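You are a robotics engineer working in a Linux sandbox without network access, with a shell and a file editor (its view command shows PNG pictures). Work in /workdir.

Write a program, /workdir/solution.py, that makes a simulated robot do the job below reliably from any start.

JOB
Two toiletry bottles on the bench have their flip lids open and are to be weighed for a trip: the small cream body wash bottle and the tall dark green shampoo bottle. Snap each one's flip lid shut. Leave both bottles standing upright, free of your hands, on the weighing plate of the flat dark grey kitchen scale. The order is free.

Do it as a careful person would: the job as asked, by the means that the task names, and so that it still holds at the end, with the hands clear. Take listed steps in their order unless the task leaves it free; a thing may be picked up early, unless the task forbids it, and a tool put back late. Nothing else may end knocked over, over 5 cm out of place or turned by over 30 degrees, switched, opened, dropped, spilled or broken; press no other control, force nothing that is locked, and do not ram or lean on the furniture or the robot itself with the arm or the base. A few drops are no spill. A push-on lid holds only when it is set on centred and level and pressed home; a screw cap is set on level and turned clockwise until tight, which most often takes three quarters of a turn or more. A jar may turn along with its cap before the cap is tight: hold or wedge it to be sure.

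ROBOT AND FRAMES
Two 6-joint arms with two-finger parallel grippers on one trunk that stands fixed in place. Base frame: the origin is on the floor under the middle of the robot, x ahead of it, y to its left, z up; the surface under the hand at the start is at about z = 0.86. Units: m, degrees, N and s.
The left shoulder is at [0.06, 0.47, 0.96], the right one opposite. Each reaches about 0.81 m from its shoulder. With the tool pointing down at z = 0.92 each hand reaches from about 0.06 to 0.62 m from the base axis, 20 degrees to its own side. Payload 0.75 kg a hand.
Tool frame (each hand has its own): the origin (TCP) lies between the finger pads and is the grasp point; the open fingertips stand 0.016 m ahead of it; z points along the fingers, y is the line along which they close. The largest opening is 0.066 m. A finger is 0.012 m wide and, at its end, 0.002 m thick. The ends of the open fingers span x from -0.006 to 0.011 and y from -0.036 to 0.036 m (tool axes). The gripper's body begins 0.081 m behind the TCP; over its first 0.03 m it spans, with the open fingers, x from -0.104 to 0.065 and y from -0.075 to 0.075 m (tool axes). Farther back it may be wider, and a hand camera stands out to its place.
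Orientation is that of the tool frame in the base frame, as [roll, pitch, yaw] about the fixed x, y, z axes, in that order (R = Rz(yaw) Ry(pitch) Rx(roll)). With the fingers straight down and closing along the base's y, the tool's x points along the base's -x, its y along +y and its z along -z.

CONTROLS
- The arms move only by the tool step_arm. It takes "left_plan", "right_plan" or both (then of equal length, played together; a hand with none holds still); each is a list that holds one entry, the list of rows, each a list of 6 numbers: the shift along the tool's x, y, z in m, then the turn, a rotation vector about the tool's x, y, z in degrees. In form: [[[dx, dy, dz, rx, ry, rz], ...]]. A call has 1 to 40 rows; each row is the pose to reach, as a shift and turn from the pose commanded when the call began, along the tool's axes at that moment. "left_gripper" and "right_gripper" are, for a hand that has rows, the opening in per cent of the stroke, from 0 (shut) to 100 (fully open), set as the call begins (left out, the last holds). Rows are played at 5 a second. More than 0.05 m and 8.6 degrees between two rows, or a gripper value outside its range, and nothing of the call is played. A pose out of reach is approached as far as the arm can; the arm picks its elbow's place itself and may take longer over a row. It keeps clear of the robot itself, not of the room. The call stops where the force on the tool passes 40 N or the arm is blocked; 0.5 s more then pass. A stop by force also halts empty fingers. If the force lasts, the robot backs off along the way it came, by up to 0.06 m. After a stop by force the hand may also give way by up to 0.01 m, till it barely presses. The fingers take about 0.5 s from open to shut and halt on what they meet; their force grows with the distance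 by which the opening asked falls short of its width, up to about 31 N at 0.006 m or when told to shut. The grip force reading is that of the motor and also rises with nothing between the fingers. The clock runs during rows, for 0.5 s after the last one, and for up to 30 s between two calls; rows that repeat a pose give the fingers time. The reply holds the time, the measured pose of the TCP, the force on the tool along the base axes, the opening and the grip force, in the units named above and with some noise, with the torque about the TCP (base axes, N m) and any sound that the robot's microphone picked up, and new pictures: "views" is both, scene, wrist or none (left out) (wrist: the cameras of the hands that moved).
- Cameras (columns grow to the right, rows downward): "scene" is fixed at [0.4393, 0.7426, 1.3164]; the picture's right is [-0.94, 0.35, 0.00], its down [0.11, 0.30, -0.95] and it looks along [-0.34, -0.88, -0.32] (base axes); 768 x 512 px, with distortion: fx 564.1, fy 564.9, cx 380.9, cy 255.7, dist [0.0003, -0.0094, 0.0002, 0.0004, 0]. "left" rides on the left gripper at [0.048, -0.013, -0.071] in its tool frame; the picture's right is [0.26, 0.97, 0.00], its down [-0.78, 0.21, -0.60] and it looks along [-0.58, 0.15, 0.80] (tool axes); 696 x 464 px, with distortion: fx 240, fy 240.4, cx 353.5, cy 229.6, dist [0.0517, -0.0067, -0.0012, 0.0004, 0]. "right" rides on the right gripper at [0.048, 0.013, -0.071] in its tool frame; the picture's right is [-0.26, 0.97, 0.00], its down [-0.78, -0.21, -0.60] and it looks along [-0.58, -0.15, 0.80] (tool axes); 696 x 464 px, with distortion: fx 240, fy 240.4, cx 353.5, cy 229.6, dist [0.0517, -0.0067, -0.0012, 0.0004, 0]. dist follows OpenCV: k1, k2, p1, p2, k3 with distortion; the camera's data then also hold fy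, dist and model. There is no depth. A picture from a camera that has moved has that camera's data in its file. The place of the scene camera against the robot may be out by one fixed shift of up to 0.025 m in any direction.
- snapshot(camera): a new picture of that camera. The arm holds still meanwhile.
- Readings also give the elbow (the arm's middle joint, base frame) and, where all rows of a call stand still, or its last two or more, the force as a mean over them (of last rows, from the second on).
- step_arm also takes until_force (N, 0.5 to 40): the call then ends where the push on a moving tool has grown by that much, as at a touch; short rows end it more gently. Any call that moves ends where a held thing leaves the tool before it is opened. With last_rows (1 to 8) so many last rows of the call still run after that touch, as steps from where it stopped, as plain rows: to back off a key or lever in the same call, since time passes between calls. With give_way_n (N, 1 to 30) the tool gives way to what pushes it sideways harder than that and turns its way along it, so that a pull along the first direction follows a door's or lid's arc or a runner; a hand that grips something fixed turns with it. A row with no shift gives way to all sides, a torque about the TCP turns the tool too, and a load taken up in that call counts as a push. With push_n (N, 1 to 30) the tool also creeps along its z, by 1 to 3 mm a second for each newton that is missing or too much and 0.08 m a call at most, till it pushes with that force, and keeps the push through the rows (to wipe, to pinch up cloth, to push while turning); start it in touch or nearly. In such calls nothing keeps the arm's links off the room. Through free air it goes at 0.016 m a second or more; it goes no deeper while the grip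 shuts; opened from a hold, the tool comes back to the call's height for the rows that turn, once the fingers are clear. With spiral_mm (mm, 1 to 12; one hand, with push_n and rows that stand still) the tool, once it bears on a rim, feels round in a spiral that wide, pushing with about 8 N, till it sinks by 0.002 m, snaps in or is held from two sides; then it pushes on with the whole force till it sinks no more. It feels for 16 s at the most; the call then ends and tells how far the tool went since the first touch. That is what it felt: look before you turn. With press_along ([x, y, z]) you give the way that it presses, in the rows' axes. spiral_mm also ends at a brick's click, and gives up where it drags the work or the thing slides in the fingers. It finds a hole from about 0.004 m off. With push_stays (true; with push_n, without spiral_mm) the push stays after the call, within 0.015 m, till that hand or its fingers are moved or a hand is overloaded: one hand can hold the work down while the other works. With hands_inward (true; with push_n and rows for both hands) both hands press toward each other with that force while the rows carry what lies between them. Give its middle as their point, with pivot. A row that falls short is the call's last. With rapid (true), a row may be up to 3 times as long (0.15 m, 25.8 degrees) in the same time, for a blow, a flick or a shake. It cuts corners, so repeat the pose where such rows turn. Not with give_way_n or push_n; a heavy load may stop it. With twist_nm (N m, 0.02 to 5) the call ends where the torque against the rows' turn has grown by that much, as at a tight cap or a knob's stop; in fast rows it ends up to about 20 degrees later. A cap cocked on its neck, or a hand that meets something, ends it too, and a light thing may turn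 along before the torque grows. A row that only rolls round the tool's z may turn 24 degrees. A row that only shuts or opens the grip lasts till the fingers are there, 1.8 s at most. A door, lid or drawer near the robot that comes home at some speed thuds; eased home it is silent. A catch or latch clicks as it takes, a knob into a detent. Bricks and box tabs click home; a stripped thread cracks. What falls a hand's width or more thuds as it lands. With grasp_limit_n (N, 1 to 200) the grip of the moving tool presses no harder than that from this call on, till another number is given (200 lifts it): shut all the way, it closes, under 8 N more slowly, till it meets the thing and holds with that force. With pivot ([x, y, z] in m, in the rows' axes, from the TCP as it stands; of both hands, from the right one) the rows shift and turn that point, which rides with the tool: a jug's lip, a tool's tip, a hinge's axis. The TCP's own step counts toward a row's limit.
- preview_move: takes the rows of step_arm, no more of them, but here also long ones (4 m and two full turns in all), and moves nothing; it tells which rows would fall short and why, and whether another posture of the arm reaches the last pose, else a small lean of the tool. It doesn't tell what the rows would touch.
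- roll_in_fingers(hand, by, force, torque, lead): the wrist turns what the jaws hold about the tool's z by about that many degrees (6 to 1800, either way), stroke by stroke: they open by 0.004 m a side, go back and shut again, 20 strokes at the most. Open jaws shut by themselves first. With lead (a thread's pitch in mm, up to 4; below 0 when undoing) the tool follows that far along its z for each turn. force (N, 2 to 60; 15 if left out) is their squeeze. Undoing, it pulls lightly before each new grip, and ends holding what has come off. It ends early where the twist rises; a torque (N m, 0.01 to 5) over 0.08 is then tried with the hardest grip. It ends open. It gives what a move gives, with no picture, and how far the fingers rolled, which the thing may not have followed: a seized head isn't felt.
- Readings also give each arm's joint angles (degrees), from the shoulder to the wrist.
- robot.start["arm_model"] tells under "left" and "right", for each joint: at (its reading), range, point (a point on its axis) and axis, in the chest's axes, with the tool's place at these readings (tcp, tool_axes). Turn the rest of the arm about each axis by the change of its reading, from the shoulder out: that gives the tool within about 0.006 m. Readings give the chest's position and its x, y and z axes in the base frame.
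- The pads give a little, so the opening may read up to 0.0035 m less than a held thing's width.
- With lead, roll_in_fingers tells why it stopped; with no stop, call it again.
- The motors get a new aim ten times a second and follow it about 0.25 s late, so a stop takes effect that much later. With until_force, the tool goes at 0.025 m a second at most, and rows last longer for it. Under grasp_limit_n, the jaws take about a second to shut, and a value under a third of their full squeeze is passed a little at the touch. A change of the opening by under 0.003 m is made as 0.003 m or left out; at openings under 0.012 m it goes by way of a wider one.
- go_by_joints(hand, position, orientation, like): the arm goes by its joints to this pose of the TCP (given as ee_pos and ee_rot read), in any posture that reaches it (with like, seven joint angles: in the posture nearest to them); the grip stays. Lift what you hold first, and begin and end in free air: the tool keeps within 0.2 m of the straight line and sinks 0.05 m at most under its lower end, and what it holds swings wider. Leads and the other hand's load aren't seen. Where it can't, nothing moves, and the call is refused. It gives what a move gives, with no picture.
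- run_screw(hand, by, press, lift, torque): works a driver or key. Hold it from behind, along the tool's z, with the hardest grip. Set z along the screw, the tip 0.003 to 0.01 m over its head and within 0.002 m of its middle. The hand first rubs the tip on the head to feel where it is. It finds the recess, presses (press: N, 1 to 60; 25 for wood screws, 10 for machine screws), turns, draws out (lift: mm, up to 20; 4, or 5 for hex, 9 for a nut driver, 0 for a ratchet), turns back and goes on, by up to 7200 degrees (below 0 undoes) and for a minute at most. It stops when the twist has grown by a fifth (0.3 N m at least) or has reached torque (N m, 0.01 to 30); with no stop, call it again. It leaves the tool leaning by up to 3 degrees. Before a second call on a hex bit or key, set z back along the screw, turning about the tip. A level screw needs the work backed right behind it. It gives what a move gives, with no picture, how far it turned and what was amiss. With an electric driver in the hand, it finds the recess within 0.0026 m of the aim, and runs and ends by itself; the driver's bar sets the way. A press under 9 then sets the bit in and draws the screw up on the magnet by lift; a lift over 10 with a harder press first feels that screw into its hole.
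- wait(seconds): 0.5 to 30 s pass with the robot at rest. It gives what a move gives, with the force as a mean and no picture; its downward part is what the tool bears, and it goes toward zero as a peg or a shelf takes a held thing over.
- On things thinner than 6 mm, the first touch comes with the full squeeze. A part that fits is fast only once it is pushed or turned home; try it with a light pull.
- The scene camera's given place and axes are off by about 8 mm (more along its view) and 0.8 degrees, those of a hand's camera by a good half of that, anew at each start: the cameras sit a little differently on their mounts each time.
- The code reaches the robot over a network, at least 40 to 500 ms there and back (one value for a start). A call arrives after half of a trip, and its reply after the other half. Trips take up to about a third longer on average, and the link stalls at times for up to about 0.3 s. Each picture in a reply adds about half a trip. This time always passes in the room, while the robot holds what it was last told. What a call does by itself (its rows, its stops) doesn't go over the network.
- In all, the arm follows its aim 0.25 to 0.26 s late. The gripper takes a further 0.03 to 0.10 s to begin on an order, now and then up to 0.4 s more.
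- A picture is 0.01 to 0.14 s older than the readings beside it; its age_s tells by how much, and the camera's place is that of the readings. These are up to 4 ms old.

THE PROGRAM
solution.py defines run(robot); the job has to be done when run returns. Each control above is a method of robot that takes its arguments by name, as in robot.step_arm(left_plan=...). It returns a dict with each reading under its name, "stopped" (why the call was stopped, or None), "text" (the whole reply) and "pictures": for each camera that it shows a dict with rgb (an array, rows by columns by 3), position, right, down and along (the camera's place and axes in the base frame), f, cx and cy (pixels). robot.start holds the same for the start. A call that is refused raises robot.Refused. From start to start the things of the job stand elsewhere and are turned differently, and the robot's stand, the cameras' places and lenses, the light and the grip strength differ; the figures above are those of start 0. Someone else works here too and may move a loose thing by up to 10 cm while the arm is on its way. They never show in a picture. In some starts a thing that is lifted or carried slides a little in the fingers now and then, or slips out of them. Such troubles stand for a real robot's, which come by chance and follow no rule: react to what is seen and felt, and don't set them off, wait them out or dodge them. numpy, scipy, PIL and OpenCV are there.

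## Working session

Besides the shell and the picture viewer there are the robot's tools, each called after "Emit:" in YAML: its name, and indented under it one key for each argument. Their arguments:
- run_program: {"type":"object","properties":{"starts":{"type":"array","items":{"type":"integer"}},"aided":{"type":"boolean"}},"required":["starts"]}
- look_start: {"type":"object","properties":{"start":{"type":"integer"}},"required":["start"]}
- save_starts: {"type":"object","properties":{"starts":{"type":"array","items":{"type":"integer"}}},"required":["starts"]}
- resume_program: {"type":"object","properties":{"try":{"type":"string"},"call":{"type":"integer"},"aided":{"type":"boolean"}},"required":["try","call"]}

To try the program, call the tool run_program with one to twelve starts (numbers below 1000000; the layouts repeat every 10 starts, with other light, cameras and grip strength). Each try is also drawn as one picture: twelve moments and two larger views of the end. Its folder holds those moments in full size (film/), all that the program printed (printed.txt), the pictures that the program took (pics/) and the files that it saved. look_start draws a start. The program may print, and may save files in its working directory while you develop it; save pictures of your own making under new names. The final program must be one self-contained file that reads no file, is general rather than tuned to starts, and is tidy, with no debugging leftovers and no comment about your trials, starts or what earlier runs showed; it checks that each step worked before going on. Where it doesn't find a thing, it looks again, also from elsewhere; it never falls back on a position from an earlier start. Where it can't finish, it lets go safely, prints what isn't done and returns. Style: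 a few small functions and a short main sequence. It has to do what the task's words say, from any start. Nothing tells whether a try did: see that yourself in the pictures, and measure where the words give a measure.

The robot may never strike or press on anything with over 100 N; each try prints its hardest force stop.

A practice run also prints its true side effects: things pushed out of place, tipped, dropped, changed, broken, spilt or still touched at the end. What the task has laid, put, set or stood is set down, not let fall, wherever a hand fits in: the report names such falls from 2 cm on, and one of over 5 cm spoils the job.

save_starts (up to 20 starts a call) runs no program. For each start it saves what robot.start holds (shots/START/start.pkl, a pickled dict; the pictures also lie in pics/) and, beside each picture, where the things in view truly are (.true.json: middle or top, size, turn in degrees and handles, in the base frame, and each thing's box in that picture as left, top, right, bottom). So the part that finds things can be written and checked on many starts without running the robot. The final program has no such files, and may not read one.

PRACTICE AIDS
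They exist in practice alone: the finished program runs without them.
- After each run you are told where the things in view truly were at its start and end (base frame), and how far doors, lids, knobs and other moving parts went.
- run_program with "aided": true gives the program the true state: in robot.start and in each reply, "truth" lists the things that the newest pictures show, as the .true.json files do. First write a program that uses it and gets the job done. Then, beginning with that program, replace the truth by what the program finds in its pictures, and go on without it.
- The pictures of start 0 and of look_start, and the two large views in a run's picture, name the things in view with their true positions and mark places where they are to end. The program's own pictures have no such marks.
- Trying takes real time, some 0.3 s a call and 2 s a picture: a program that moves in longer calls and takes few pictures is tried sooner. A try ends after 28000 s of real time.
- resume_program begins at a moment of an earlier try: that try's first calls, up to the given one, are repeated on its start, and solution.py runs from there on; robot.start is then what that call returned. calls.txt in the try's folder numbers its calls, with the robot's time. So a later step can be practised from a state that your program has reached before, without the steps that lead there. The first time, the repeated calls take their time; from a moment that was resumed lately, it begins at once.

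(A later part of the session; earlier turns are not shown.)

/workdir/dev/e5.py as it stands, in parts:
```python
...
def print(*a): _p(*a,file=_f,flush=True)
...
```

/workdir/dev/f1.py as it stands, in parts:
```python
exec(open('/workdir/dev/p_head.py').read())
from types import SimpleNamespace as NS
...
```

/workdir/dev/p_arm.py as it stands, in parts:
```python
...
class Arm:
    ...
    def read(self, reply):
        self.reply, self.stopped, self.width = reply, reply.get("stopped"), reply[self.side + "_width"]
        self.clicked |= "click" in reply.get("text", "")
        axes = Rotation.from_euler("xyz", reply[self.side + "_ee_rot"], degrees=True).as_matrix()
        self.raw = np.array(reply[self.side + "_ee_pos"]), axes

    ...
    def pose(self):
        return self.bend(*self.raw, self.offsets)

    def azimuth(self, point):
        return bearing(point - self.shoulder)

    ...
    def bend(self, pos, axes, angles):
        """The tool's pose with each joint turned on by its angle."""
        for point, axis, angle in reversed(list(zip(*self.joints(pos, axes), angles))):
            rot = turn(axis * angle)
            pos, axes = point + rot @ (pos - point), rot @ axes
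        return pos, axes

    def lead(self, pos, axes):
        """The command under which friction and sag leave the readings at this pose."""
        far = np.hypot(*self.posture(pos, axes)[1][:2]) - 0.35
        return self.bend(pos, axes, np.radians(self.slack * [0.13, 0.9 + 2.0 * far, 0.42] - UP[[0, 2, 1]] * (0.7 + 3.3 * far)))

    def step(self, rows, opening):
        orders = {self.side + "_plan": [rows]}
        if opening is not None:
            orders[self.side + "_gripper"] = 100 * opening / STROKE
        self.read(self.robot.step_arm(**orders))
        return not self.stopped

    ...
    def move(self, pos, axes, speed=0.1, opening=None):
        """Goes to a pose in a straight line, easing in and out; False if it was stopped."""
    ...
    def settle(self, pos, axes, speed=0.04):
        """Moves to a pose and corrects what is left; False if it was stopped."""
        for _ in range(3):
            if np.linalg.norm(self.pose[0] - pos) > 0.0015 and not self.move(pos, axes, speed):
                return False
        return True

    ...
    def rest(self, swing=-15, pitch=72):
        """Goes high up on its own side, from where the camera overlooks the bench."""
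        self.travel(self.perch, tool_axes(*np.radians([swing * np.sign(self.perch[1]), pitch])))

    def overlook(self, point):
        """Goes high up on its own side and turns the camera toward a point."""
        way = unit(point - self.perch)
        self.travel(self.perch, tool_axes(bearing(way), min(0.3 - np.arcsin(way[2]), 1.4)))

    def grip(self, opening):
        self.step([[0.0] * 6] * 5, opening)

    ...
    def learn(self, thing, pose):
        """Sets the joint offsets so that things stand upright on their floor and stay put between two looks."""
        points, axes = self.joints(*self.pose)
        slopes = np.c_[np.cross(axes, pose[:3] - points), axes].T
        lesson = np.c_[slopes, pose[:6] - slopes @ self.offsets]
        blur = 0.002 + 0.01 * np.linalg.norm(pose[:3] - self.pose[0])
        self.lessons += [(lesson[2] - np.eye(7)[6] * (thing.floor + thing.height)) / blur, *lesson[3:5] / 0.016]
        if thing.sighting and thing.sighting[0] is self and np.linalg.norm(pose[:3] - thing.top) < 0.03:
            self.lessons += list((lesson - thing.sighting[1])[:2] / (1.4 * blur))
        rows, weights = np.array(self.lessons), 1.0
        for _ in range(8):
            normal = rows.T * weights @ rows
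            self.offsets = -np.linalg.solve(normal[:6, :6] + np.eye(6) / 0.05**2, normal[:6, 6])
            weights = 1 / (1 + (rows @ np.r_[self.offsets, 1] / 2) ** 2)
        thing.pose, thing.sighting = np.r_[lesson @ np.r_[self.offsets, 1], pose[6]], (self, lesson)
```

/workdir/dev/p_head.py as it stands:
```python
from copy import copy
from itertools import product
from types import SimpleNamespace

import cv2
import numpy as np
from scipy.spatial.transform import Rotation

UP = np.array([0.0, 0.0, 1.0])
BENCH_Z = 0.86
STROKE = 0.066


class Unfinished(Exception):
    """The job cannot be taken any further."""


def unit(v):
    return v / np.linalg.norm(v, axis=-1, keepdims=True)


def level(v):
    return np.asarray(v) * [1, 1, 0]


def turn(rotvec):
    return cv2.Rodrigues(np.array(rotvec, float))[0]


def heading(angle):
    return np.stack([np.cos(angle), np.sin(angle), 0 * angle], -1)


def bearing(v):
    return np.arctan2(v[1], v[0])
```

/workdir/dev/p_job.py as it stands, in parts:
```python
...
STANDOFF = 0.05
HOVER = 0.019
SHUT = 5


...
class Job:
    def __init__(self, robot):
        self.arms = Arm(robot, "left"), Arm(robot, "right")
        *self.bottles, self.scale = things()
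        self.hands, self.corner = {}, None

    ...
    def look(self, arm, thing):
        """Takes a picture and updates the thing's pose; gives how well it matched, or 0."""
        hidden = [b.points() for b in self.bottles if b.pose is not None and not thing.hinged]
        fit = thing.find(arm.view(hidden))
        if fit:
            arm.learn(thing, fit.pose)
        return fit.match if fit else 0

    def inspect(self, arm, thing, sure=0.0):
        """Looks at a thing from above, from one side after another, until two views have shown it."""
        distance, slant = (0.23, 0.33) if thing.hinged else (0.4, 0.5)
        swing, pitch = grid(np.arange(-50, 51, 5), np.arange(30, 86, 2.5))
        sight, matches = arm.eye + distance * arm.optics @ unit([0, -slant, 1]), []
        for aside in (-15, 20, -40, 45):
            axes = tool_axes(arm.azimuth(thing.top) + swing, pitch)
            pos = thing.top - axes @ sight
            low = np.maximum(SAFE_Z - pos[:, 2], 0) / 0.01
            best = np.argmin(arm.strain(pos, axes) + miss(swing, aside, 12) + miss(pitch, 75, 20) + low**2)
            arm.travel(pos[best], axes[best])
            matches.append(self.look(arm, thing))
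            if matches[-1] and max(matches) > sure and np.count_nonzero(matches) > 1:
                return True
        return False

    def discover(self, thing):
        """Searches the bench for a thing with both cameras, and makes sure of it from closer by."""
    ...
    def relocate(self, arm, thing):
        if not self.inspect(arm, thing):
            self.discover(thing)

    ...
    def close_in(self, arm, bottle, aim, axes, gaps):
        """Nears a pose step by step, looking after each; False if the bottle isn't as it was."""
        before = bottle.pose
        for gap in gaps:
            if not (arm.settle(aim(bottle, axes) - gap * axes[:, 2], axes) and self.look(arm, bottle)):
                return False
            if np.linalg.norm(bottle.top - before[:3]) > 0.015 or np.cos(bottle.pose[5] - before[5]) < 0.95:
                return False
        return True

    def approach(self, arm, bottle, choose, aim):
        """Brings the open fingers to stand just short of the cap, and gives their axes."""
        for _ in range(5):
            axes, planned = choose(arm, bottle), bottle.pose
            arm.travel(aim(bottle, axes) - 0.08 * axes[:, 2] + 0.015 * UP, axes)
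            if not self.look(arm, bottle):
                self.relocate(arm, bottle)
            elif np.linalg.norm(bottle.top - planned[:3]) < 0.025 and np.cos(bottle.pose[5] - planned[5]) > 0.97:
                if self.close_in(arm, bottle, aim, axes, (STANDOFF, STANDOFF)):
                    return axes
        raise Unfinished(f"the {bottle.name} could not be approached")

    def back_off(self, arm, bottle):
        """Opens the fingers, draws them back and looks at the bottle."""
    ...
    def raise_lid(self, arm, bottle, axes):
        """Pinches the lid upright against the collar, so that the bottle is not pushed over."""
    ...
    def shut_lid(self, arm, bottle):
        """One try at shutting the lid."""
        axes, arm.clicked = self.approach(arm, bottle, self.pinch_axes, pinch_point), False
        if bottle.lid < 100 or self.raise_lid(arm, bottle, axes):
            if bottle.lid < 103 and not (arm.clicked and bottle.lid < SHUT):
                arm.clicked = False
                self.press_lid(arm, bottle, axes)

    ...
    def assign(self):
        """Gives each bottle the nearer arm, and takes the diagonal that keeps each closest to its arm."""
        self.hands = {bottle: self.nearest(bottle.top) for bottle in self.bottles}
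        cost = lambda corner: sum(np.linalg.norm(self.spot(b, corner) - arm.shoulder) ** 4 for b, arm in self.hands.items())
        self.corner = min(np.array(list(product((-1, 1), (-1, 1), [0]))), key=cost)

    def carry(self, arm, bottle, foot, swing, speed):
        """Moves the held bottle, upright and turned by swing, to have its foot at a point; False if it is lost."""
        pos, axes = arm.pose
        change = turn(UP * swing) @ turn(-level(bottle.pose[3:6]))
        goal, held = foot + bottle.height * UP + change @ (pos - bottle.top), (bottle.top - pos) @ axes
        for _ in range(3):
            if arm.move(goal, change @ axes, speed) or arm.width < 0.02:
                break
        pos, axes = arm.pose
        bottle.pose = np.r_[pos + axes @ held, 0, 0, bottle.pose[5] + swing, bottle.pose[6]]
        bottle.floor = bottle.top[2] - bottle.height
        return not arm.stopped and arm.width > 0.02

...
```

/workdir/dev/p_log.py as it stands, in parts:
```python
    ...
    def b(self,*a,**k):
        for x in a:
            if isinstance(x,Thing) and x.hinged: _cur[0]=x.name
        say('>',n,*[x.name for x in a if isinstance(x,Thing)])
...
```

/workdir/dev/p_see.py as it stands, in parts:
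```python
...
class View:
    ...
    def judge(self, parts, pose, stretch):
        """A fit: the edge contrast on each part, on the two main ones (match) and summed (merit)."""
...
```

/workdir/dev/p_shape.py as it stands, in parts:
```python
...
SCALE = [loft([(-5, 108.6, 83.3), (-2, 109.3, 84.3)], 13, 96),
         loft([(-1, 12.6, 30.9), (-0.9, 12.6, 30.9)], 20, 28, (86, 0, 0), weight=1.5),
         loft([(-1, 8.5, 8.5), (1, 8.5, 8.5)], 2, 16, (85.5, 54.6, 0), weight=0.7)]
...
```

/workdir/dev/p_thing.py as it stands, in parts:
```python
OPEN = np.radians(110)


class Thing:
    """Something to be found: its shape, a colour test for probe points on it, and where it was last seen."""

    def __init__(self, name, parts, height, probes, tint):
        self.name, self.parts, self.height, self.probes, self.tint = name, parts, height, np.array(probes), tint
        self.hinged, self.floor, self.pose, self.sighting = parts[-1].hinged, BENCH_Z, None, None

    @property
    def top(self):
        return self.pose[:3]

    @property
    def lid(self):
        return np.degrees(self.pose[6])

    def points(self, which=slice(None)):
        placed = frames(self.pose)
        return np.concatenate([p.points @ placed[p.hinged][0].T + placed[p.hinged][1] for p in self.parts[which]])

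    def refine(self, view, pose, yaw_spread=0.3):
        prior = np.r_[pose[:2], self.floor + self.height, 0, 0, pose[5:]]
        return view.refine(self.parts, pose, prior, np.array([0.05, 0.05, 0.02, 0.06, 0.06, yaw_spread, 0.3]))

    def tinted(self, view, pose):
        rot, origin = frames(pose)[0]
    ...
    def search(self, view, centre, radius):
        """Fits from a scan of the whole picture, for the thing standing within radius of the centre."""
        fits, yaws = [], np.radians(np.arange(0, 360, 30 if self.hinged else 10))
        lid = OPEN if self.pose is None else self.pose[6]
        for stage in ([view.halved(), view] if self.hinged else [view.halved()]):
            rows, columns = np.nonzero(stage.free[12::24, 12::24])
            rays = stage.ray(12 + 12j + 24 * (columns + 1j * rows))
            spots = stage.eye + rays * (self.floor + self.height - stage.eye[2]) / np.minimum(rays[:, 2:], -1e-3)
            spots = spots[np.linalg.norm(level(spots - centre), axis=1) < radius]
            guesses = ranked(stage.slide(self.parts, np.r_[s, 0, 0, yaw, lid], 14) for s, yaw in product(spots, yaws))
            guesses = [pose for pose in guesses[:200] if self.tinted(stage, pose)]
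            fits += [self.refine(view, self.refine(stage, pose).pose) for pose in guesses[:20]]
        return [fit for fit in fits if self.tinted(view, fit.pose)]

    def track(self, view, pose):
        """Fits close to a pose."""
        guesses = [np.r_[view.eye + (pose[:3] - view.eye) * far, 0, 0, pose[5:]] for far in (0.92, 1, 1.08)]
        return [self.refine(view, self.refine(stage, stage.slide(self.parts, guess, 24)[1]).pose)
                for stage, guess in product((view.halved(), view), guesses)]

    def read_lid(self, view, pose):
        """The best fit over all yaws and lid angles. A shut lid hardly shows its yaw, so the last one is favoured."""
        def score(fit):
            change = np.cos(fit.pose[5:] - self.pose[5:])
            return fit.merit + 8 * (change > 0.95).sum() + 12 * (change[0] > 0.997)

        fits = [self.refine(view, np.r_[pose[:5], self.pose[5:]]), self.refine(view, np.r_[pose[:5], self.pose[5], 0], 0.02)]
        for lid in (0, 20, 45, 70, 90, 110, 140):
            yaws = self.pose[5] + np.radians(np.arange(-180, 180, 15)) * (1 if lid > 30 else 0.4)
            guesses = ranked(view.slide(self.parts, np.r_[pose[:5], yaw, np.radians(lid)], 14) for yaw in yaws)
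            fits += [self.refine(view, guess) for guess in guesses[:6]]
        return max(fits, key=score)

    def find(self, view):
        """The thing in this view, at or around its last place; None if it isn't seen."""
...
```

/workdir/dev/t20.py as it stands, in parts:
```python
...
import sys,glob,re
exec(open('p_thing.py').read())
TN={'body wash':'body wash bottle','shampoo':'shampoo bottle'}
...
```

```bash
cd /workdir/dev && python - <<'E'
def sub(f,a,b):
    s=open(f).read(); assert s.count(a)==1,(f,a,s.count(a))
    open(f,'w').write(s.replace(a,b))
sub('p_thing.py','''        fits = [self.refine(view, np.r_[pose[:5], self.pose[5:]]), self.refine(view, np.r_[pose[:5], self.pose[5], 0], 0.02)]
''','''        same = np.r_[pose[:5], self.pose[5:]]
        fits = [self.refine(view, same), self.refine(view, np.r_[same[:6], 0], yaw_spread=0.02)]
''')
sub('p_thing.py','''    @property
    def lid(self):''','''    @property
    def foot(self):
        return self.top - self.height * UP

    @property
    def tilt(self):
        return np.degrees(np.hypot(*self.pose[3:5]))

    @property
    def lid(self):''')
sub('p_thing.py','''    def refine(self, view, pose, yaw''','''    def near(self, pose, distance, degrees):
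        """Whether it stands about where the pose has it; the yaw only counts while the lid is open."""
        turned = self.lid > SHUT and np.cos(self.pose[5] - pose[5]) < np.cos(np.radians(degrees))
        return np.linalg.norm(self.top - pose[:3]) < distance and not turned

    def refine(self, view, pose, yaw''')
sub('p_thing.py','''OPEN = np.radians(110)
''','''OPEN, SHUT = 110, 5
''')
sub('p_thing.py','lid = OPEN if self.pose is None else self.pose[6]','lid = np.radians(OPEN if self.pose is None else self.lid)')
sub('p_job.py','''SHUT = 5
''','')
sub('p_job.py','''            if not (arm.settle(aim(bottle, axes) - gap * axes[:, 2], axes) and self.look(arm, bottle)):
                return False
            if np.linalg.norm(bottle.top - before[:3]) > 0.015 or np.cos(bottle.pose[5] - before[5]) < 0.95:
                return False
''','''            arrived = arm.settle(aim(bottle, axes) - gap * axes[:, 2], axes)
            if not (arrived and self.look(arm, bottle) and bottle.near(before, 0.015, 18)):
                return False
''')
sub('p_job.py','''            elif np.linalg.norm(bottle.top - planned[:3]) < 0.025 and np.cos(bottle.pose[5] - planned[5]) > 0.97:
                if self.close_in(arm, bottle, aim, axes, (STANDOFF, STANDOFF)):
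                    return axes
''','''            elif bottle.near(planned, 0.025, 14) and self.close_in(arm, bottle, aim, axes, (STANDOFF, STANDOFF)):
                return axes
''')
sub('p_job.py','''        if bottle.lid < 100 or self.raise_lid(arm, bottle, axes):
''','''        if SHUT < bottle.lid < 100 or bottle.lid >= 100 and self.raise_lid(arm, bottle, axes):
''')
sub('p_job.py','''        for aside in (-15, 20, -40, 45):''','''        for aside in (25, -5, -35, 45):''')
s=open('p_job.py').read()
i=s.index('    def carry('); 
s=s[:i]+'''    def carry(self, arm, bottle, point, height, swing, speed):
        """Moves the held bottle, upright and turned by swing, to hang over a point; False if it doesn't get there."""
        pos, axes = arm.pose
        change = turn(UP * swing) @ turn(-level(bottle.pose[3:6]))
        goal = level(point) + (height + bottle.height) * UP + change @ (pos - bottle.top)
        held = (bottle.top - pos) @ axes
        for _ in range(3):
            if arm.move(goal, change @ axes, speed) or not arm.holding:
                break
        pos, axes = arm.pose
        bottle.pose = np.r_[pos + axes @ held, 0, 0, bottle.pose[5] + swing, bottle.pose[6]]
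        bottle.floor = bottle.foot[2]
        return arm.holding and not arm.stopped

    def hold_over(self, arm, bottle, point, azimuth):
        """Carries the bottle until it is seen hanging upright over a point, clear of the plate."""
        height = BENCH_Z + self.scale.height + HOVER
        for _ in range(3):
            if not self.carry(arm, bottle, point, height, azimuth - bearing(arm.pose[1][:, 2]), 0.05):
                return False
            self.look_in_hand(arm, bottle)
            if bottle.foot[2] > height - 0.004 and bottle.tilt < 2:
                break
        return True

    def look_in_hand(self, arm, bottle):
        """Updates how the bottle hangs in the fingers."""
        fit = max(bottle.track(arm.view(), bottle.pose), key=lambda fit: fit.match)
        if fit.match > 0.25:
            bottle.pose = fit.pose

    def floor_at(self, point):
        local = abs((point - self.scale.top) @ turn(UP * self.scale.pose[5]))
        return BENCH_Z + self.scale.height * (local[0] < 0.11 and local[1] < 0.085)

    def set_down(self, arm, bottle, point):
        for gap in (0.01, 0.003, -0.003):
            if not self.carry(arm, bottle, point, self.floor_at(point) + gap, 0, 0.02):
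                break

    def watch(self, helper, seen):
        """Looks at the scale with the idle arm and follows any shift from the pose seen; gives the pose now seen."""
        view, twin = helper.view(), copy(self.scale)
        twin.pose = twin.pose if seen is None else seen
        fit = twin.find(view)
        if not fit or seen is not None and view.judge(SCALE, seen, 0).whole > 0.6 * fit.whole:
            return seen
        if seen is not None:
            new, old = (unit(pose[:3] - view.eye) for pose in (fit.pose, seen))
            shift = (new / new[2] - old / old[2]) * (self.scale.top[2] - view.eye[2])
            if np.linalg.norm(shift) > 0.012:
                self.scale.pose = self.scale.pose + np.r_[shift, 0, 0, fit.pose[5] - seen[5], 0]
                self.scale.sighting = None
        return fit.pose

    def transfer(self, arm, bottle, helper, seen):
        """Lifts the held bottle just clear of the scale and sets it down on the plate, or else back where it stood."""
        origin, point, azimuth = bottle.foot, bottle.foot, bearing(arm.pose[1][:, 2])
        for _ in range(5):
            if not self.hold_over(arm, bottle, point, azimuth):
                break
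            seen, spot = self.watch(helper, seen), self.spot(bottle)
            if np.linalg.norm(level(spot - point)) < 0.002:
                return self.set_down(arm, bottle, point)
            point, azimuth = spot, arm.azimuth(spot)
        if arm.holding:
            self.hold_over(arm, bottle, origin, arm.azimuth(origin))
            self.set_down(arm, bottle, origin)

    def weigh(self, arm, bottle):
        """One try at taking the bottle by its cap and standing it on the plate."""
        helper = self.arms[arm is self.arms[0]]
        helper.overlook(self.scale.top)
        self.relocate(arm, self.scale)
        seen = self.watch(helper, None)
        axes = self.approach(arm, bottle, self.grasp_axes, grasp_point)
        if self.close_in(arm, bottle, grasp_point, axes, (0.022, 0)):
            arm.grip(0)
            if arm.holding:
                self.transfer(arm, bottle, helper, seen)
                bottle.floor = self.floor_at(bottle.top)
                bottle.pose[2] = bottle.floor + bottle.height
        self.back_off(arm, bottle)

    def finish(self, bottle):
        """Works on a bottle until it is seen shut and standing on the plate."""
        arm = self.hands[bottle]
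        for _ in range(9):
            if bottle.lid > SHUT:
                self.shut_lid(arm, bottle)
            elif np.linalg.norm(bottle.foot - self.spot(bottle)) > 0.016 or bottle.tilt > 5:
                self.weigh(arm, bottle)
            else:
                return arm.rest()
        raise Unfinished(f"the {bottle.name} did not end up shut on the plate")

    def survey(self):
        for thing in (*self.bottles, self.scale):
            self.discover(thing)
        self.assign()
        for arm in self.arms:
            arm.rest()

    def recheck(self, bottle):
        for thing in (self.scale, bottle):
            self.relocate(self.hands[bottle], thing)
        self.finish(bottle)

    def attempt(self, goal, step, *arguments):
        """Runs a step; if it fails, tells what isn't done and takes the hands clear."""
        try:
            step(*arguments)
            return True
        except self.troubles as trouble:
            print(f"Not done: {goal} ({trouble})")
        for arm in self.arms:
            with suppress(*self.troubles):
                arm.grip(STROKE)
                arm.rest()
        return False


def run(robot):
    job = Job(robot)
    if job.attempt("shutting and weighing both bottles", job.survey):
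        placed = [b for b in job.bottles if job.attempt(f"shutting and weighing the {b.name}", job.finish, b)]
        for bottle in reversed(placed):
            job.attempt(f"the last check of the {bottle.name}", job.recheck, bottle)
'''
open('p_job.py','w').write(s)
sub('p_job.py','''        self.hands, self.corner = {}, None''','''        self.hands, self.corner, self.troubles = {}, None, (Unfinished, robot.Refused)''')
sub('p_job.py','''        cost = lambda corner: sum(np.linalg.norm(self.spot(b, corner) - arm.shoulder) ** 4 for b, arm in self.hands.items())
        self.corner = min(np.array(list(product((-1, 1), (-1, 1), [0]))), key=cost)''','''        self.corner = min(np.array(list(product((-1, 1), (-1, 1), [0]))), key=lambda corner: sum(
            np.linalg.norm(self.spot(bottle, corner) - arm.shoulder) ** 4 for bottle, arm in self.hands.items()))''')
sub('p_head.py','from copy import copy','from contextlib import suppress\nfrom copy import copy')
sub('p_arm.py','''    def azimuth(self, point):''','''    @property
    def holding(self):
        return 0.02 < self.width < 0.035

    def azimuth(self, point):''')
sub('p_arm.py','''        return self.bend(pos, axes, np.radians(self.slack * [0.13, 0.9 + 2.0 * far, 0.42] - UP[[0, 2, 1]] * (0.7 + 3.3 * far)))''',
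'''        friction, sag = np.array([0.13, 0.9 + 2.0 * far, 0.42]), np.array([0, 0.7 + 3.3 * far, 0])
        return self.bend(pos, axes, np.radians(self.slack * friction - sag))''')
sub('p_arm.py','''            self.lessons += list((lesson - thing.sighting[1])[:2] / (1.4 * blur))''','''            change = lesson - thing.sighting[1]
            self.lessons += [*change[:2] / (1.4 * blur), change[5] / 0.025 * (not thing.hinged)]''')
E
./build.sh p_log; awk 'length>120{print FILENAME": "FNR}' p_head.py p_shape.py p_see.py p_thing.py p_arm.py p_job.py
```

```text
917 /workdir/solution.py
```

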